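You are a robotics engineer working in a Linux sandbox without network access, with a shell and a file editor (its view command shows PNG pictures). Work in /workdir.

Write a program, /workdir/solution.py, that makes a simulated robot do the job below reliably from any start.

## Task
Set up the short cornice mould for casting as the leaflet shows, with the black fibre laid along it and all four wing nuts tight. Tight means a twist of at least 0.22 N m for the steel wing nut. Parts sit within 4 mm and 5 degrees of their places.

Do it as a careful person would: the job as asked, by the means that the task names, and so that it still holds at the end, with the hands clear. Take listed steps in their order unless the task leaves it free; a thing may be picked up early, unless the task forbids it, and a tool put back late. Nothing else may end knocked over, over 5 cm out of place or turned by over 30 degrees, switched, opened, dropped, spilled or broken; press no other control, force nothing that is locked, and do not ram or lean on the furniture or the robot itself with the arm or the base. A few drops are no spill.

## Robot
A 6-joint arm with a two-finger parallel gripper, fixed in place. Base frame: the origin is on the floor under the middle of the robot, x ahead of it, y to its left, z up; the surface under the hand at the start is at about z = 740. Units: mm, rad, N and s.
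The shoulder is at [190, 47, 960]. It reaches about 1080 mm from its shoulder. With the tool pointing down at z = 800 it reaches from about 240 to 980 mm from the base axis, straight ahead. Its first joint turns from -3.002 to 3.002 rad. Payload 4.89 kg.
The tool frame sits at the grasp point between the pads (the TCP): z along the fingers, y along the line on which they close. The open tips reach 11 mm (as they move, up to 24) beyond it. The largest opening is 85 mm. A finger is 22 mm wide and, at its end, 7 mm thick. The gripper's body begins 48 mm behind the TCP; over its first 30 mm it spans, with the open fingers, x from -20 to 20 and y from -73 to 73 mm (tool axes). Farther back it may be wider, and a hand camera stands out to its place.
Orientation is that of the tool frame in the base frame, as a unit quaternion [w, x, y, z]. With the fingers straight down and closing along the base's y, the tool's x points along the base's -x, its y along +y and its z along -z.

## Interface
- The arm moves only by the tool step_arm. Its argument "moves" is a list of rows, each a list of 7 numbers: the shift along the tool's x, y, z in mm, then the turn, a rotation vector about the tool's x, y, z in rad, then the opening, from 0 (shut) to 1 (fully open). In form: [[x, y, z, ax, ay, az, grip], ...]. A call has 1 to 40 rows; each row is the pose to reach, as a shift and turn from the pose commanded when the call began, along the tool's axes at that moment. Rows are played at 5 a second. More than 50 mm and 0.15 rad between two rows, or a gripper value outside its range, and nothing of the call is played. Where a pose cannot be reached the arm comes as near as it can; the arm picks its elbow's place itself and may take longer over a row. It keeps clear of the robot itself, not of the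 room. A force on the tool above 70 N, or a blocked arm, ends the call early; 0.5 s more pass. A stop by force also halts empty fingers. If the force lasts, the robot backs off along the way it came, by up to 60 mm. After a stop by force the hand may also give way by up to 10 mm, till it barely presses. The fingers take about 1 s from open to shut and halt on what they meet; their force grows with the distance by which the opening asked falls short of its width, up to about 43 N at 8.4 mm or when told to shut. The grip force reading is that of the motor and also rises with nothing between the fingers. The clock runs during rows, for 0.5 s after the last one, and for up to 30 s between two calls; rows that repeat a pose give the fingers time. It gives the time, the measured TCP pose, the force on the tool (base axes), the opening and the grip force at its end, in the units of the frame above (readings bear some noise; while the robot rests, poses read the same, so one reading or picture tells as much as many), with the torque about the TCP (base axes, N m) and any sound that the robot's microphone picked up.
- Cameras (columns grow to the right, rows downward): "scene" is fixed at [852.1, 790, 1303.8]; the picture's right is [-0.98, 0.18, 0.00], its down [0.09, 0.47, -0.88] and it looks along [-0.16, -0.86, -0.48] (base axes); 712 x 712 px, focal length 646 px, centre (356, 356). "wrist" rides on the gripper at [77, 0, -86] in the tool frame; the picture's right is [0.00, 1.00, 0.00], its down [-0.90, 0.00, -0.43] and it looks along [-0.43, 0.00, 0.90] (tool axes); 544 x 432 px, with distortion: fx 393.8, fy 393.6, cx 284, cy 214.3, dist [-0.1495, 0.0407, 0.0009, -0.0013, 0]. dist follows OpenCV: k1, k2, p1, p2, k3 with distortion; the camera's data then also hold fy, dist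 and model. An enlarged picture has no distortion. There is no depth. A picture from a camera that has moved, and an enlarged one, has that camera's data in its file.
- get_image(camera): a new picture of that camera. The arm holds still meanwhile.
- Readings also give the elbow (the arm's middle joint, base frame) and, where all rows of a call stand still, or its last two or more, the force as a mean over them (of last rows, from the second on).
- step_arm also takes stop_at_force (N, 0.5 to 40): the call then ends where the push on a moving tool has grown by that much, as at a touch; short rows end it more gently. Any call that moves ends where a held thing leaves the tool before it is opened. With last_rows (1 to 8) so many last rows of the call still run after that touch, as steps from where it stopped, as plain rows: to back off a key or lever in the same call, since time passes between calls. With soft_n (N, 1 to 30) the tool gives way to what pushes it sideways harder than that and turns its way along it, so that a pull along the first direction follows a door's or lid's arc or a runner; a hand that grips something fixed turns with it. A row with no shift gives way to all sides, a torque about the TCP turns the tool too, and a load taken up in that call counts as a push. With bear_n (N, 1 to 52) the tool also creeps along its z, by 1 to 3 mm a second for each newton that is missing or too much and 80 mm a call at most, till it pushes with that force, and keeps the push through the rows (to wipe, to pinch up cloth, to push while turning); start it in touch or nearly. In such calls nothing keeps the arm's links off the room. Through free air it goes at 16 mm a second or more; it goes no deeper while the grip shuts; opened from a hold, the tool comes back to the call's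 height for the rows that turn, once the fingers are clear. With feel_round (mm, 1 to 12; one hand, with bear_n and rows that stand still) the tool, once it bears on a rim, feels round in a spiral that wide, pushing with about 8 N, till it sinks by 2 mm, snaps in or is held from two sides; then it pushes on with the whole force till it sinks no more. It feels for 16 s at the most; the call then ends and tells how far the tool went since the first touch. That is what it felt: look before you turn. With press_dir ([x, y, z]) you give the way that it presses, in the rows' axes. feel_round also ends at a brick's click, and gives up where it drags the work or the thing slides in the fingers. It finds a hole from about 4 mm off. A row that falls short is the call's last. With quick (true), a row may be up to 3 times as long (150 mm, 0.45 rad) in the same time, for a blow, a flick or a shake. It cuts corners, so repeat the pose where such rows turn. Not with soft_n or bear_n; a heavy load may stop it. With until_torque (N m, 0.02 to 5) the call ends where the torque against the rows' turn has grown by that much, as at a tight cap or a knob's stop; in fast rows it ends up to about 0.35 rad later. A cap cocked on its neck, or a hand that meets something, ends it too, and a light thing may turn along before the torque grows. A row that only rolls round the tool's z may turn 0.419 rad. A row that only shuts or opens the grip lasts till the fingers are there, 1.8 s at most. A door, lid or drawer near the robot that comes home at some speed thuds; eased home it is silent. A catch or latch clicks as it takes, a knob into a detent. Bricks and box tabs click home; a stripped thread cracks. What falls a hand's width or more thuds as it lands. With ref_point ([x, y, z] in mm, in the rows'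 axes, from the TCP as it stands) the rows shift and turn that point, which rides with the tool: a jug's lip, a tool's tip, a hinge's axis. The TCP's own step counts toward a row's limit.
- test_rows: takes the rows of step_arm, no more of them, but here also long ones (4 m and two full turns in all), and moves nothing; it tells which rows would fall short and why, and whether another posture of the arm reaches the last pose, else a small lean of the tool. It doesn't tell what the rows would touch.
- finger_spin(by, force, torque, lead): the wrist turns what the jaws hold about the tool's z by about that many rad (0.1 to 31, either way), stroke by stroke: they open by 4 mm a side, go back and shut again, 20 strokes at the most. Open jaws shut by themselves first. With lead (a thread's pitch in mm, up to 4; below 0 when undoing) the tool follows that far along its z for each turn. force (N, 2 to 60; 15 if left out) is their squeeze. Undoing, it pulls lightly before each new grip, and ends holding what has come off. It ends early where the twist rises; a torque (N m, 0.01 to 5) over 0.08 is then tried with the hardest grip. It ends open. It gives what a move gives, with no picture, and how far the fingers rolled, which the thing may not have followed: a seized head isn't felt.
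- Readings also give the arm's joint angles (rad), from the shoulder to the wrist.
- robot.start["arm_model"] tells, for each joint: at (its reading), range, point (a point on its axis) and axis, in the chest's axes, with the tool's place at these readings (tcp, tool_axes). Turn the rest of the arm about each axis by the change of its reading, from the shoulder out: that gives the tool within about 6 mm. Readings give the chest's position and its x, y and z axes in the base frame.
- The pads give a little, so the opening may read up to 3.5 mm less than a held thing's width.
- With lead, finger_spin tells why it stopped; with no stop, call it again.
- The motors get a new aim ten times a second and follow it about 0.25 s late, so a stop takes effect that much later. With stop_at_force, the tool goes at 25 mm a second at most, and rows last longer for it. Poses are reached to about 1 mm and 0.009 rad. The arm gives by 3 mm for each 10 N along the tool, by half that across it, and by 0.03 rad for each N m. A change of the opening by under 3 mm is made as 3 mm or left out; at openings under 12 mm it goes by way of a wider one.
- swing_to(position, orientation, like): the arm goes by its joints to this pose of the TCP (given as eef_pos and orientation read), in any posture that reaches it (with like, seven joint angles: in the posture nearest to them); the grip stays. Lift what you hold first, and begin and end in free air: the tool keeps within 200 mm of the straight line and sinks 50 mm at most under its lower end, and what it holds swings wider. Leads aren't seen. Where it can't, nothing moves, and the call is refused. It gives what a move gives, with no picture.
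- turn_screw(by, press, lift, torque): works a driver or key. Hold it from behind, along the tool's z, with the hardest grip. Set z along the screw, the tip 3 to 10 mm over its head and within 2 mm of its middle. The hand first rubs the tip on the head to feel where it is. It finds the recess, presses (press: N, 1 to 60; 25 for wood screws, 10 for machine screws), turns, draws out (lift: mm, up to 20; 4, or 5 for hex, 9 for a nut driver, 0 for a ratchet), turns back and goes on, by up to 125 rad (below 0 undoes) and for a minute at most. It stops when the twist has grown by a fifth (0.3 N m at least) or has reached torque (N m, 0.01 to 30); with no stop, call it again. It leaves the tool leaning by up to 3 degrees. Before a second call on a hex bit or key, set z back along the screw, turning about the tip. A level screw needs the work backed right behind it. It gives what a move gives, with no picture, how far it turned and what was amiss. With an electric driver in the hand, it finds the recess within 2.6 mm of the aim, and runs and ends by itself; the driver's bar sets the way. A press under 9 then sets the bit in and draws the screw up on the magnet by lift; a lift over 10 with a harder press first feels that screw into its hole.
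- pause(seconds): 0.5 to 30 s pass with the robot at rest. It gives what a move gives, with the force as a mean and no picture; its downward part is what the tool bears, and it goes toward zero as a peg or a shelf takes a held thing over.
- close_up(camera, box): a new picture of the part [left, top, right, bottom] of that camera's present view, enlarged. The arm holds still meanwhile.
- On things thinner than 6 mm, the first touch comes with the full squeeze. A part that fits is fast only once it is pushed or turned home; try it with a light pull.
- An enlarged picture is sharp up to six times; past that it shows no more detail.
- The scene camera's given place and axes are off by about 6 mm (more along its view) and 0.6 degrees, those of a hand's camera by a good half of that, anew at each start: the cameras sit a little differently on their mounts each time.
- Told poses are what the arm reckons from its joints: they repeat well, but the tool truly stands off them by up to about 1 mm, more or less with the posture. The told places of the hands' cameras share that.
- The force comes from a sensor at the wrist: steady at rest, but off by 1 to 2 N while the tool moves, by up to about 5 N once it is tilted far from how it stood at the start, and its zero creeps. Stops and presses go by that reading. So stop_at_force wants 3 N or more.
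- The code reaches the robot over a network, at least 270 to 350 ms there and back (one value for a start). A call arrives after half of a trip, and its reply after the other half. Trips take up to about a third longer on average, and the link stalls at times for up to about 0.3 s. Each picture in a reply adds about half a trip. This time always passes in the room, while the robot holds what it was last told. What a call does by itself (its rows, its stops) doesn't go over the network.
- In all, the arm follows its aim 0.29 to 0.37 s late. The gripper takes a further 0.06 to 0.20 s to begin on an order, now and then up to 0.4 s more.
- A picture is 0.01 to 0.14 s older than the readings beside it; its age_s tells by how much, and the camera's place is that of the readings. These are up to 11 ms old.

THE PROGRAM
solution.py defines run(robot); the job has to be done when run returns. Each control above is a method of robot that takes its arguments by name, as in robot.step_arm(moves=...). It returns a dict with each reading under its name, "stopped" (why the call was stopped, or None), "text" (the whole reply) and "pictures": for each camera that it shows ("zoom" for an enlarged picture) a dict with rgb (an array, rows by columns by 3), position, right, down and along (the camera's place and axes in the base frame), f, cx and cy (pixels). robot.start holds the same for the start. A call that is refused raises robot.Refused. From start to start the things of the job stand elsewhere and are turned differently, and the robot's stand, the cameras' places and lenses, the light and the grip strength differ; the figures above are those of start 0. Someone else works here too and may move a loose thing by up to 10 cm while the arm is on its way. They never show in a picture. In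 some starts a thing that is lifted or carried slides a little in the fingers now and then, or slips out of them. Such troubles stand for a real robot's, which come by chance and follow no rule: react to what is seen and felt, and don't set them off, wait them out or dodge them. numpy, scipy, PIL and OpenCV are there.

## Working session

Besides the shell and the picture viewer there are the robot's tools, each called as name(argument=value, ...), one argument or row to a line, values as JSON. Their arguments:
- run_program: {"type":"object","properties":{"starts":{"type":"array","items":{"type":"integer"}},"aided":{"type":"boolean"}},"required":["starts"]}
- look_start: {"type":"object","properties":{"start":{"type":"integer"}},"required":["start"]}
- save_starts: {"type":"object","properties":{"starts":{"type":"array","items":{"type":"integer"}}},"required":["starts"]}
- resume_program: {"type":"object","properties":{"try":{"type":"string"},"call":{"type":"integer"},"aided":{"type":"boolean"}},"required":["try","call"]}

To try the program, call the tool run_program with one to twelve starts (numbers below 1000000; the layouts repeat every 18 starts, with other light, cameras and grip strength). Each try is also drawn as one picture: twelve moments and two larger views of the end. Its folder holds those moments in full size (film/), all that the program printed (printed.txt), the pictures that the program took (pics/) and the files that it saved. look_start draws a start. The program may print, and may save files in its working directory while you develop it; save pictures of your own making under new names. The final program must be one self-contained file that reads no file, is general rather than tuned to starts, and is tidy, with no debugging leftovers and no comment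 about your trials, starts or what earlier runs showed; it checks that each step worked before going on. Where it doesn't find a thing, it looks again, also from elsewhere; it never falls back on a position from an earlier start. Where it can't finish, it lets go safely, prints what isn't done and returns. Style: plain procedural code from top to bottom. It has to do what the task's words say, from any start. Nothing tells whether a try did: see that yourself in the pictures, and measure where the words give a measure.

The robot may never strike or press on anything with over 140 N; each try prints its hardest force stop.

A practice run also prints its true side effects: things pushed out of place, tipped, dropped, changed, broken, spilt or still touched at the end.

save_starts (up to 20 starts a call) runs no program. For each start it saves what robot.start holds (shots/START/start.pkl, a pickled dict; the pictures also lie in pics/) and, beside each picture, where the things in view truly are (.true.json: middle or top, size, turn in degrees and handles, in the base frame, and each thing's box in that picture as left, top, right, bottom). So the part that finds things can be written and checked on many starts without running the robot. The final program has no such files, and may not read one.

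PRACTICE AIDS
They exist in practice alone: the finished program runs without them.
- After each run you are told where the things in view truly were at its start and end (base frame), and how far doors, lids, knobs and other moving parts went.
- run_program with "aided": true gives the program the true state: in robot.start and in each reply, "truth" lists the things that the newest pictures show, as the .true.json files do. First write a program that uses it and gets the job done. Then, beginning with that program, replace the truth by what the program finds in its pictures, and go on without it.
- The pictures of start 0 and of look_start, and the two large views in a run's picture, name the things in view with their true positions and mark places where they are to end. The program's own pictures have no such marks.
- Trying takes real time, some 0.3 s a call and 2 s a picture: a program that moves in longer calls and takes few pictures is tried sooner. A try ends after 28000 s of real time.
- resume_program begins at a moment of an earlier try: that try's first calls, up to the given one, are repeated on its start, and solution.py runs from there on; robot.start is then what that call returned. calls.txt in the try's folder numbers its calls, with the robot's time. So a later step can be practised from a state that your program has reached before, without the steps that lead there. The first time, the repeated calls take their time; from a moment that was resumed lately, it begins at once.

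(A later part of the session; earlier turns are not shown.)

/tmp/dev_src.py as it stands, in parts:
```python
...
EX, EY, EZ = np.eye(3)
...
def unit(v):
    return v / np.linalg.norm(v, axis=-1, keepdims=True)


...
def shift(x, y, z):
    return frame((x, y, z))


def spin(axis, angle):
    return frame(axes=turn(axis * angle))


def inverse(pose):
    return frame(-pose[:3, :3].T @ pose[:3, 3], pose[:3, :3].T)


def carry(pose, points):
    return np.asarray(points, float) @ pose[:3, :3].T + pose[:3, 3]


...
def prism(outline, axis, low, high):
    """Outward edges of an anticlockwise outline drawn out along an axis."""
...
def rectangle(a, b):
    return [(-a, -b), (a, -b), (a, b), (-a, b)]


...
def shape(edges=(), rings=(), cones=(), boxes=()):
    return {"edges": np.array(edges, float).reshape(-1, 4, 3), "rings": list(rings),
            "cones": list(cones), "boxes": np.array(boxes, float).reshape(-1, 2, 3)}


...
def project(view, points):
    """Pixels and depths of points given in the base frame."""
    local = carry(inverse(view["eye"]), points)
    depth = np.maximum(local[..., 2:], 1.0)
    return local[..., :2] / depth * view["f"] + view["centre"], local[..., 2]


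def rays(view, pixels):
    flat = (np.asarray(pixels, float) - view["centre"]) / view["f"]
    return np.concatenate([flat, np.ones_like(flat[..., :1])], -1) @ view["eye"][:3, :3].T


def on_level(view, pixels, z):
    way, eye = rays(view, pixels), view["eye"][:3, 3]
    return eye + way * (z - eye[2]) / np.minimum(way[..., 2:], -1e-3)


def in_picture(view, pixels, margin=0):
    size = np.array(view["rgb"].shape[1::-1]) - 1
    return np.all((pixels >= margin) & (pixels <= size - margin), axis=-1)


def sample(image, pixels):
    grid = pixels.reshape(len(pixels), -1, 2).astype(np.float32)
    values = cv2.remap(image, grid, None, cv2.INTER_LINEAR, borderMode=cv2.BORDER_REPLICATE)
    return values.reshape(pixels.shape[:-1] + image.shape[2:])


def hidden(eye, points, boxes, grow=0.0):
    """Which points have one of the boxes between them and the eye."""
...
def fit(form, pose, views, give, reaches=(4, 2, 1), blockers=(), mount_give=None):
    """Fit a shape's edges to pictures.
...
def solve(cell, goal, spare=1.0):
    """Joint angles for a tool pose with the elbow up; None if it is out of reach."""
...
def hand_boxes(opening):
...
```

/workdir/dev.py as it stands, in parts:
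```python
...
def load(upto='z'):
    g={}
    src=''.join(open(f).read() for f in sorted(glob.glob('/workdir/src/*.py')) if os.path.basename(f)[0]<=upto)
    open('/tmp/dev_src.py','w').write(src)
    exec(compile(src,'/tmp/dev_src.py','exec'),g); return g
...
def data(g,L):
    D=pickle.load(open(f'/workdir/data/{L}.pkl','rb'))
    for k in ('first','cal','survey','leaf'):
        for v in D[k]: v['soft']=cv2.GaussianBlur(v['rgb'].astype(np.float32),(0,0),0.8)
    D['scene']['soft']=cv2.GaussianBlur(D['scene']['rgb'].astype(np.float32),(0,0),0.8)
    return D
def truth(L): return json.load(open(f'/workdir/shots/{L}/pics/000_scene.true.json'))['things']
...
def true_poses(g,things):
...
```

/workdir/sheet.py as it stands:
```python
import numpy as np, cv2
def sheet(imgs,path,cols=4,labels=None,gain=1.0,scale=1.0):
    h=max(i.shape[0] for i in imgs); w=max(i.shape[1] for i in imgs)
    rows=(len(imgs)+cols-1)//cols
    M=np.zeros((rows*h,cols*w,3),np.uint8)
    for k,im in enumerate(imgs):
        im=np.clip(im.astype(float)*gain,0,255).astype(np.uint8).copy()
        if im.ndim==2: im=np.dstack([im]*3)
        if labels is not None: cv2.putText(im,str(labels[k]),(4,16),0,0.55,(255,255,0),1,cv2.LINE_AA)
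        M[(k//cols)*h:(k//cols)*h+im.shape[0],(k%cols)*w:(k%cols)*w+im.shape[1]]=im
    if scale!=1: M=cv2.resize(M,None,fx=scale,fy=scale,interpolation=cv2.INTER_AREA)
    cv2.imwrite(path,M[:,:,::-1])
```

View /workdir/v/a.png

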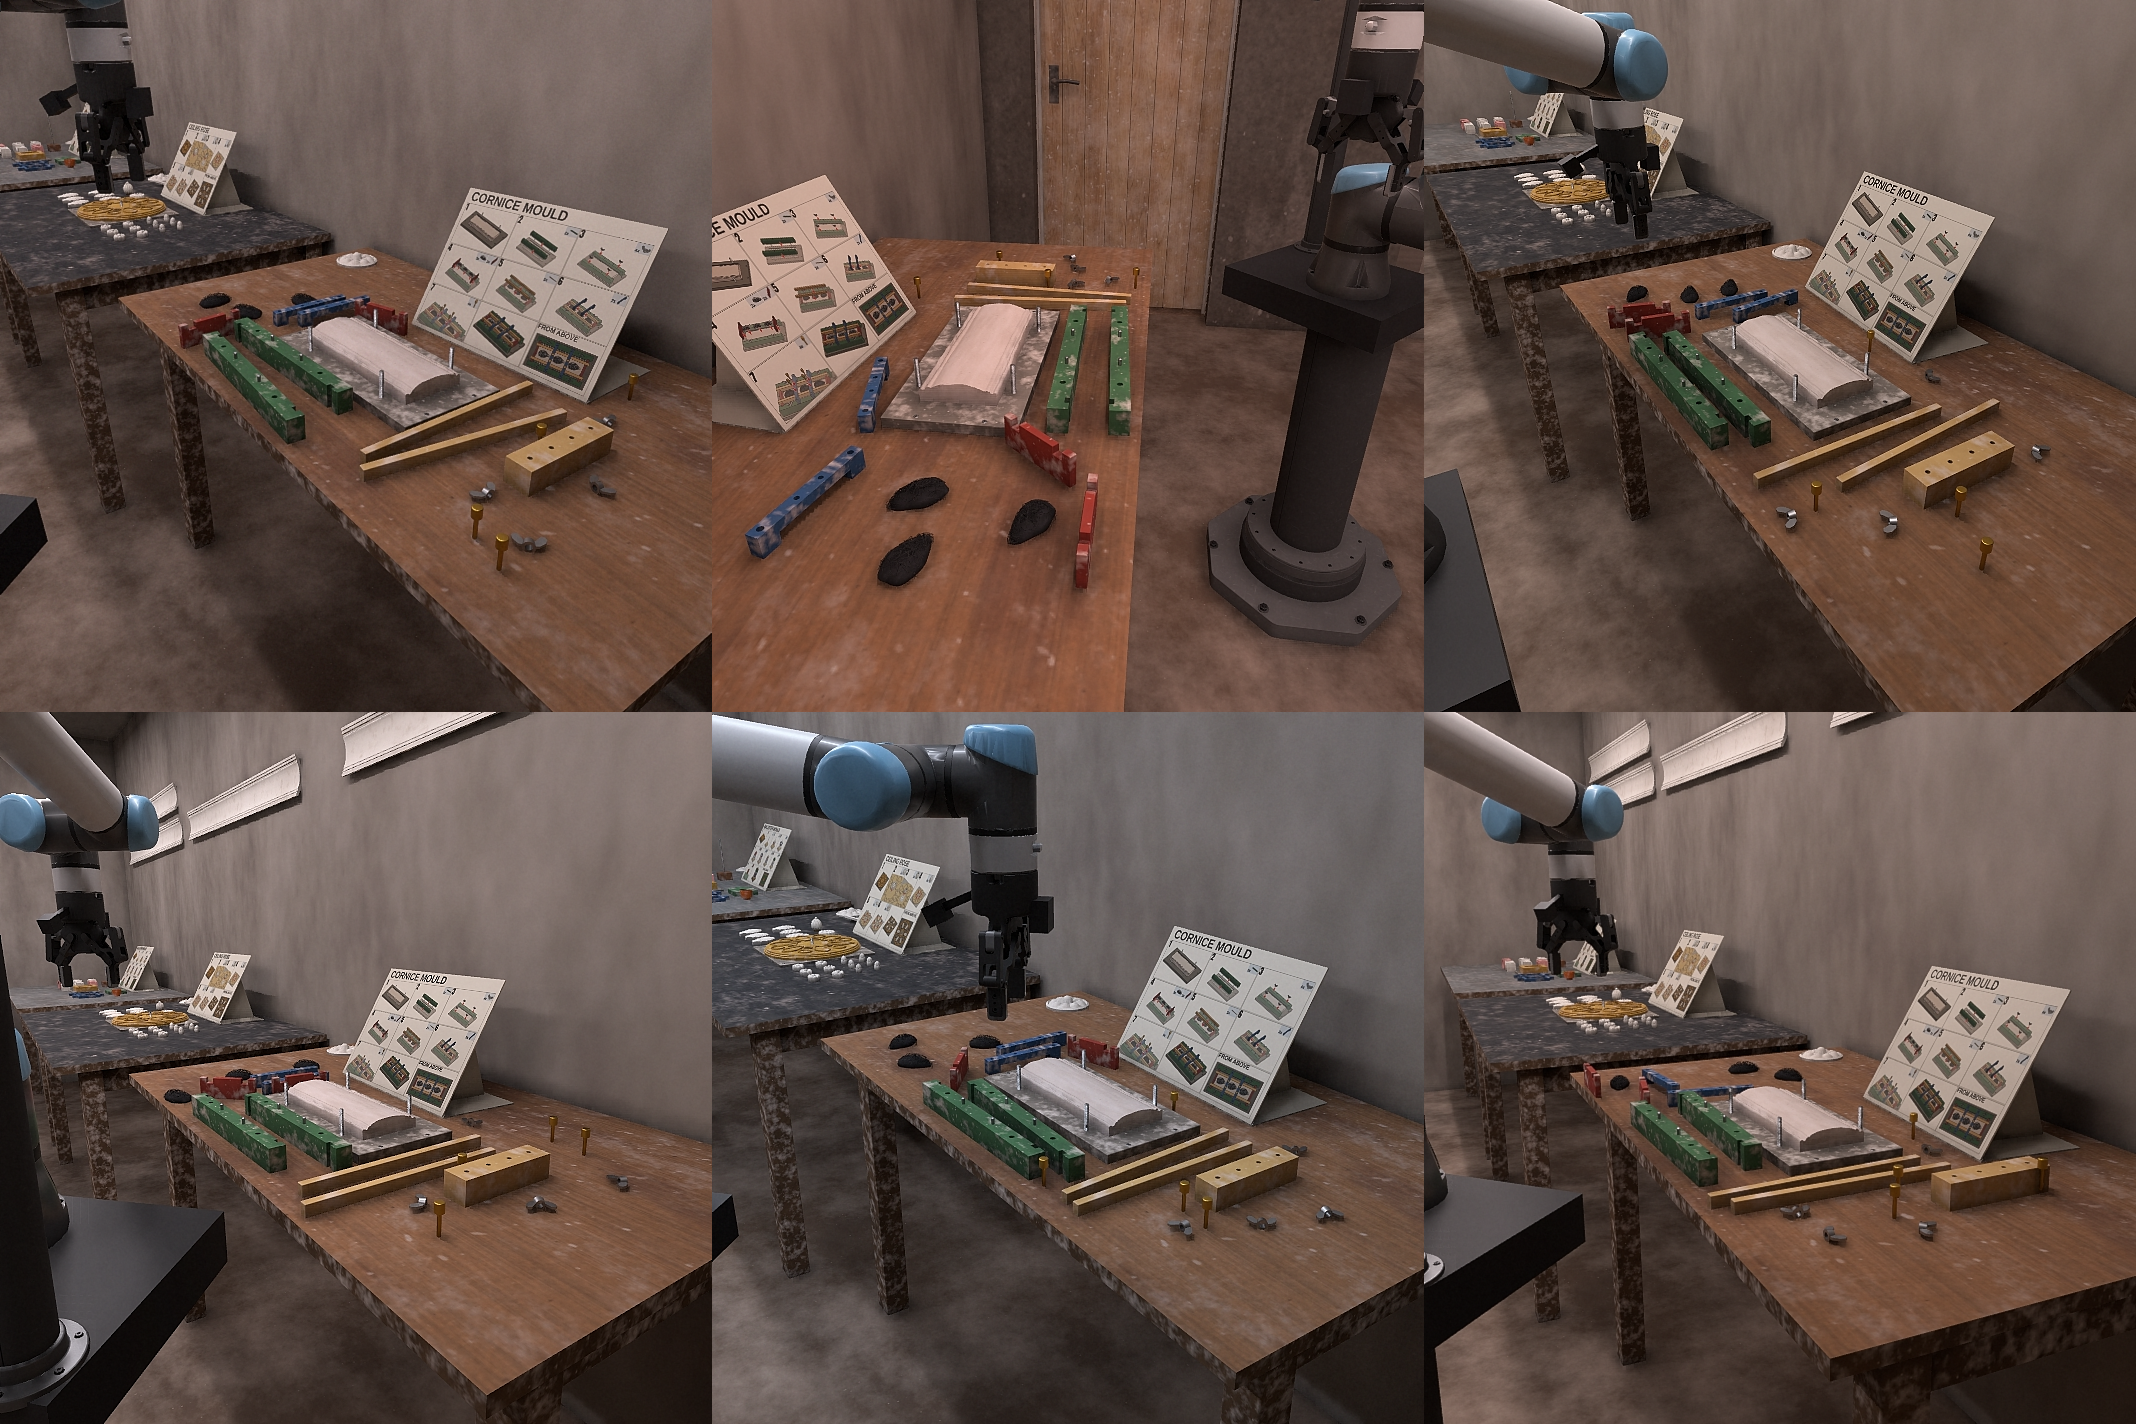

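```bash
cd /workdir && cat >> dev.py <<'E'
def d0(g):
    V=pickle.load(open('/workdir/d0.pkl','rb'))
    C=g['frame']([1.06,0.22,-4.36],g['turn'](np.array([0,0.48,0.33])/300))
    return [dict(g['as_view'](v['pic'],g['camera_frame'](v['pic'])@C),tag=v['tag']) for v in V]
E
python3 - <<'E'
from dev import *
g=load(); globals().update(g)
np.set_printoptions(suppress=True,precision=2,linewidth=200)
D=data(g,0); bed=D['bed']
R=[]
for a in (70,72,74,76,78,80):
  for b in (18,19,20,21,22):
    for h in (36,38,40,42,44,46):
        p,s,_=fit(shape(prism(rectangle(a,b),2,0,h)),bed@shift(366,18,-18)@spin(EZ,np.pi/2),D['survey'],(10,10,0,0,0,.05),(8,4,2,1))
        R.append((round(s,2),a,b,h,(inverse(bed)@p)[:3,3]))
for r in sorted(R,key=lambda r:-r[0])[:5]: print(r)
V=d0(g)
sheet([V[i]['rgb'] for i in list(range(116,125))],'v/a.png',cols=5,gain=2.0,scale=0.7,labels=list(range(116,125)))
E
```

```text
(np.float64(0.46), 74, 22, 40, array([361.17,  14.03, -18.  ]))
(np.float64(0.45), 74, 20, 42, array([362.97,  14.33, -18.  ]))
(np.float64(0.45), 74, 22, 42, array([360.83,  14.06, -18.  ]))
(np.float64(0.45), 76, 20, 42, array([362.92,  15.9 , -18.  ]))
(np.float64(0.45), 76, 21, 40, array([362.02,  15.48, -18.  ]))
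```

```bash
cd /workdir && python3 - <<'E'
from dev import *
g=load(); globals().update(g)
np.set_printoptions(suppress=True,precision=2,linewidth=200)
D=data(g,0); bed=D['bed']
def tri(obs):
    A=np.zeros((3,3)); b=np.zeros(3)
    for v,u in obs:
        d=unit(rays(v,u)); M=np.eye(3)-np.outer(d,d); A+=M; b+=M@v['eye'][:3,3]
    return carry(inverse(bed),np.linalg.solve(A,b))
s=D['survey']
for z in (30,35,40,45):
    print(z,carry(inverse(bed),on_level(s[5],np.array([(1036-980,456-391),(1195-980,456-391),(1195-980,498-391),(1039-980,498-391)])/.9,740+z))[:,:2].ravel())
    print(z,carry(inverse(bed),on_level(s[6],np.array([(1763-1470,440-391),(1920-1470,398-391),(1926-1470,438-391),(1771-1470,483-391)])/.9,740+z))[:,:2].ravel())
E
```

```text
30 [357.39 -66.46 358.08 108.44 403.   107.4  402.26 -67.43]
30 [355.79 -58.64 358.2  115.26 400.25 114.48 402.23 -61.11]
35 [358.63 -63.47 359.32 109.03 403.62 108.01 402.89 -64.43]
35 [357.06 -59.59 359.44 111.94 400.91 111.17 402.87 -62.02]
40 [359.87 -60.49 360.55 109.62 404.23 108.61 403.52 -61.43]
40 [358.33 -60.53 360.68 108.61 401.57 107.86 403.51 -62.93]
45 [361.12 -57.5  361.79 110.21 404.85 109.22 404.15 -58.43]
45 [359.61 -61.47 361.92 105.29 402.24 104.55 404.14 -63.84]
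```

View /workdir/v/a.png

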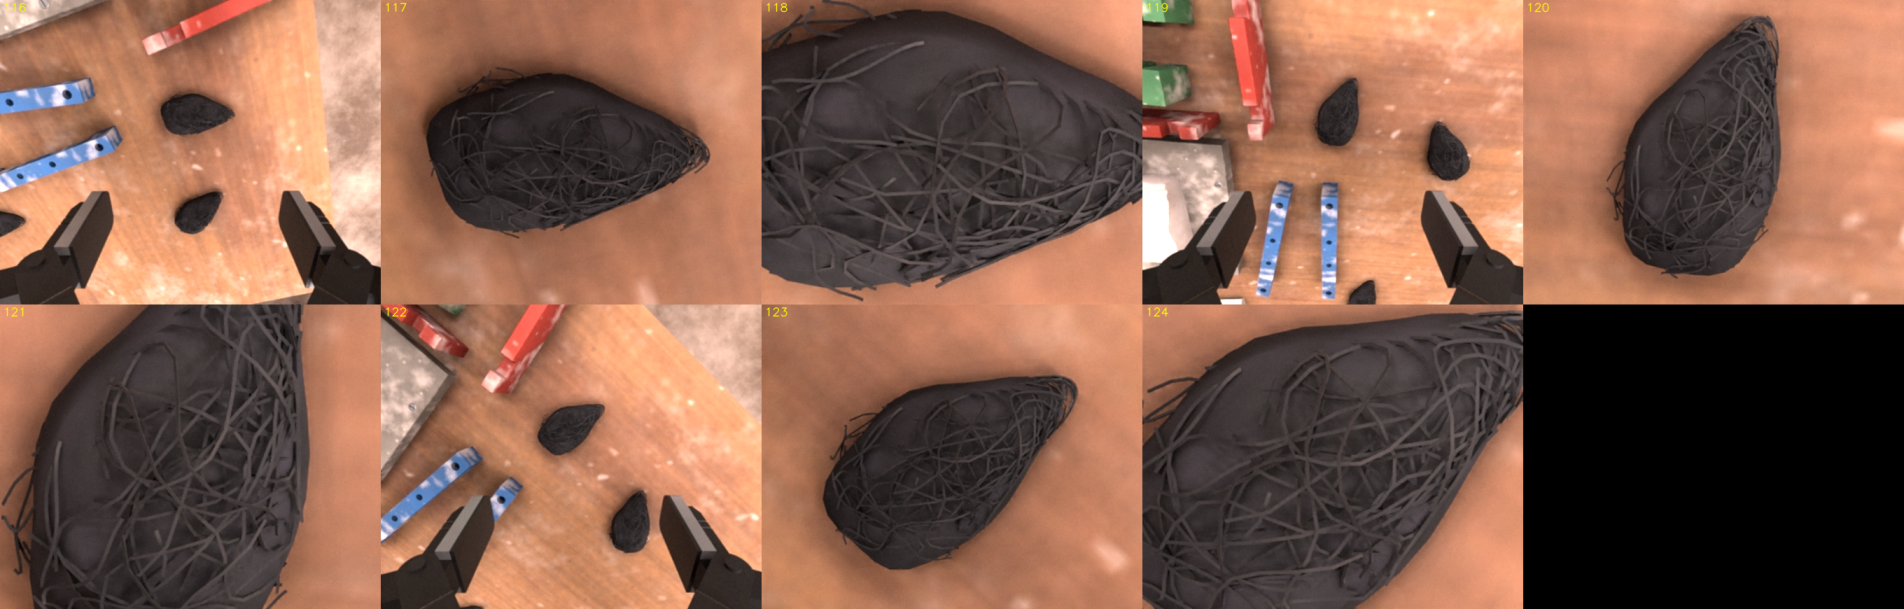

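```bash
cd /workdir && cat > t8.py <<'E'
from dev import *
g=load(); globals().update(g)
np.set_printoptions(suppress=True,precision=1,linewidth=200)
x,y,z=np.arange(-45,45.1,1),np.arange(-26,26.1,1),np.arange(0.5,24,1.)
P=np.stack(np.meshgrid(x,y,z,indexing='ij'),-1).reshape(-1,3)
acc=np.zeros(len(P)); n=0
def add(v,p):
    global acc,n
    u,d=project(v,carry(p,P))
    if not in_picture(v,u).all() or d.min()<50: return
    if 'tool' in v:
        back=inverse(v['tool'])
        if hidden(carry(back,v['eye'][:3,3]),carry(back,carry(p,P[::500])),hand_boxes(85)[5:],3).any(): return
    c=sample(v['soft'][...,0],u.reshape(len(x),-1,2)).ravel()
    lo,hi=np.percentile(c,[15,85]); acc+=(c<(lo+hi)/2); n+=1
for L in range(18):
    D=data(g,L)
    for k,p,t in true_poses(g,truth(L)):
        if k=='wad':
            for v in D['survey']+D['cal'][::2]: add(v,p)
print(n)
A=(acc/n).reshape(len(x),len(y),len(z))
ims=[cv2.resize(((A[:,:,k].T[::-1]>0.8)*128+(A[:,:,k].T[::-1]>0.5)*60).astype(np.uint8),None,fx=4,fy=4,interpolation=0) for k in (0,3,6,9,12,15,18,21)]
sheet(ims,'v/a.png',cols=4,labels=(0,3,6,9,12,15,18,21))
for k in (0,3,6,9,12,15,18):
    m=A[:,:,k]>0.7
    print('z',z[k],'x',x[m.any(1)].min(),x[m.any(1)].max(),[(int(x[i]),int(y[m[i]].min()),int(y[m[i]].max())) for i in range(11,82,7) if m[i].any()])
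E
python3 t8.py
```

```text
79
z 0.5 x -38.0 37.0 [(-34, -13, 12), (-27, -20, 17), (-20, -22, 20), (-13, -22, 21), (-6, -22, 22), (1, -20, 21), (8, -18, 19), (15, -14, 15), (22, -11, 12), (29, -7, 8), (36, -3, 4)]
z 3.5 x -38.0 38.0 [(-34, -13, 12), (-27, -20, 17), (-20, -22, 20), (-13, -22, 22), (-6, -22, 22), (1, -20, 21), (8, -18, 19), (15, -15, 15), (22, -11, 12), (29, -8, 8), (36, -3, 4)]
z 6.5 x -38.0 38.0 [(-34, -13, 12), (-27, -20, 17), (-20, -21, 20), (-13, -22, 21), (-6, -21, 21), (1, -20, 21), (8, -18, 18), (15, -15, 15), (22, -11, 12), (29, -8, 8), (36, -3, 4)]
z 9.5 x -37.0 37.0 [(-34, -12, 11), (-27, -19, 16), (-20, -21, 20), (-13, -22, 21), (-6, -21, 21), (1, -20, 20), (8, -17, 18), (15, -14, 15), (22, -11, 11), (29, -7, 8), (36, -3, 4)]
z 12.5 x -36.0 37.0 [(-34, -10, 9), (-27, -18, 15), (-20, -20, 19), (-13, -21, 20), (-6, -20, 20), (1, -20, 20), (8, -17, 17), (15, -14, 14), (22, -10, 10), (29, -7, 7), (36, -2, 3)]
z 15.5 x -36.0 36.0 [(-34, -8, 8), (-27, -18, 14), (-20, -20, 18), (-13, -21, 19), (-6, -20, 20), (1, -19, 19), (8, -16, 16), (15, -13, 13), (22, -10, 10), (29, -6, 6), (36, -1, 1)]
z 18.5 x -35.0 35.0 [(-34, -6, 6), (-27, -17, 14), (-20, -19, 17), (-13, -20, 18), (-6, -19, 19), (1, -18, 18), (8, -16, 15), (15, -12, 12), (22, -9, 9), (29, -6, 5)]
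```

```bash
cd /workdir && cat > t8.py <<'E'
from dev import *
g=load(); globals().update(g)
ims=[]
for sx in (1,-1):
  C=[]
  for L in range(18):
    D=data(g,L); bed=D['bed']
    y,z=np.meshgrid(np.arange(-70,70,.2),np.arange(45,-5,-.2))
    P=carry(bed,np.stack([0*y+150*sx,y,z],-1))
    for v in D['cal'][::2]:
        v=dict(v,eye=v['eye']@D['mount']); e=carry(inverse(bed),v['eye'][:3,3])
        u,d=project(v,P)
        if in_picture(v,u).mean()>0.9 and e[0]*sx>160: C.append(((e[0]*sx-150)/e[2],sample(v['soft'],u)))
  C.sort(key=lambda c:-c[0])
  for s,im in C[:2]:
    im=im.copy()
    for zz in (0,10,20,30,40): im[int((45-zz)*5),::6]=(0,255,0)
    for yy in range(-60,61,20): im[::6,int((yy+70)*5)]=(0,255,0)
    ims.append(im); print(s)
sheet(ims,'v/a.png',cols=2)
E
python3 t8.py
```

```text
0.2673229192672071
0.2631228663571964
0.13504774735139755
0.12148395523056442
```

View /workdir/v/a.png

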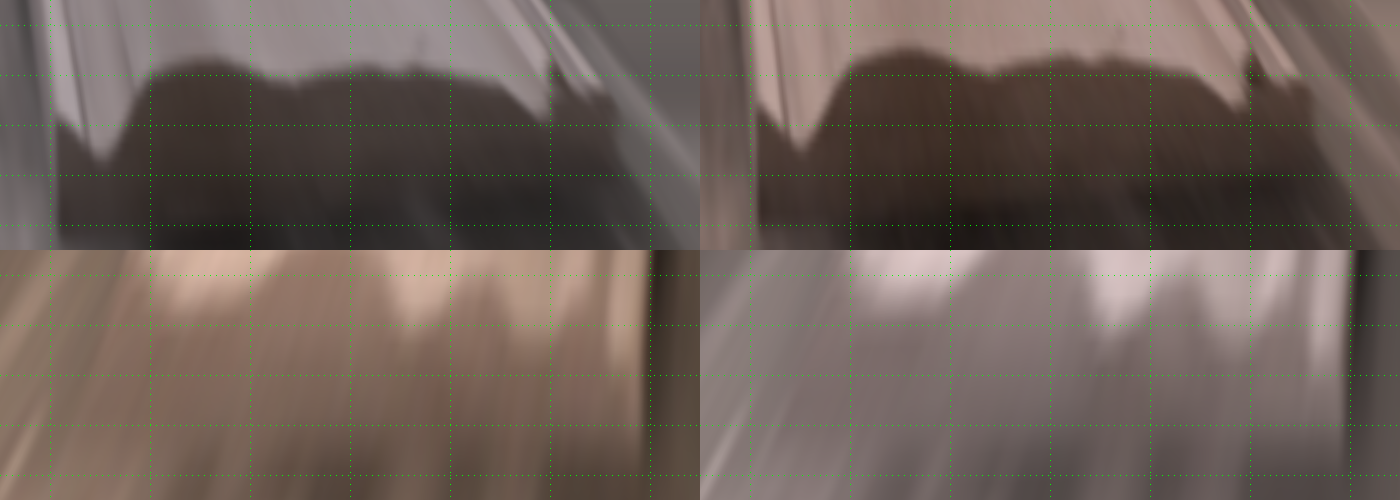

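```bash
cd /workdir && cat > t8.py <<'E'
from dev import *
g=load(); globals().update(g)
np.set_printoptions(suppress=True,precision=1,linewidth=200)
ims=[];lab=[]
cases=[]
for L in range(18):
    D=data(g,L); bed=D['bed']
    for k,p,t in true_poses(g,truth(L)):
        if (t['tilt']!=0 and k!='nut') or abs(t['foot_top_z'][0]-740)>0.6 or (k=='nut' and t['tilt']!=90): print(L,k,carry(inverse(bed),t['centre']),t['tilt'],t['yaw'],t['foot_top_z']); cases.append((L,t['centre'],D))
    if L==7: cases.append((L,carry(bed,[195,100,0]),D))
for L,c,D in cases:
    C=[]
    for v in D['survey']+D['cal'][::2]+[D['scene']]:
        if any(v is x for x in D['cal']): v=dict(v,eye=v['eye']@D['mount'])
        u,d=project(v,np.array(c))
        if in_picture(v,u,20) and d>50:
            if 'tool' in v:
                back=inverse(v['tool'])
                if hidden(carry(back,v['eye'][:3,3]),carry(back,[c]),hand_boxes(85)[5:],8).any(): continue
            s=100*v['f']/d/300
            M=np.array([[s,0,u[0]-150*s],[0,s,u[1]-150*s]])
            C.append((d if 'tool' in v else 0,cv2.warpAffine(v['rgb'],M,(300,300),flags=cv2.INTER_CUBIC|cv2.WARP_INVERSE_MAP)))
    C.sort(key=lambda c:c[0]); C=(C*3)[:3]
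    for d,im in C: ims.append(im); lab.append(L)
sheet(ims,'v/a.png',cols=6,labels=lab,gain=1.4)
E
python3 t8.py
```

```text
8 pin [415.1 188.4  11.1] 0 -81.0 [747.0, 794.0]
9 pin [354.1  43.3  13.1] 2 -127.0 [747.0, 794.0]
10 pin [206.2  29.6  -1.8] 49 -144.0 [735.0, 779.0]
13 bridge [-190.4   61.8   -0.2] 0 -64.0 [742.0, 772.0]
```

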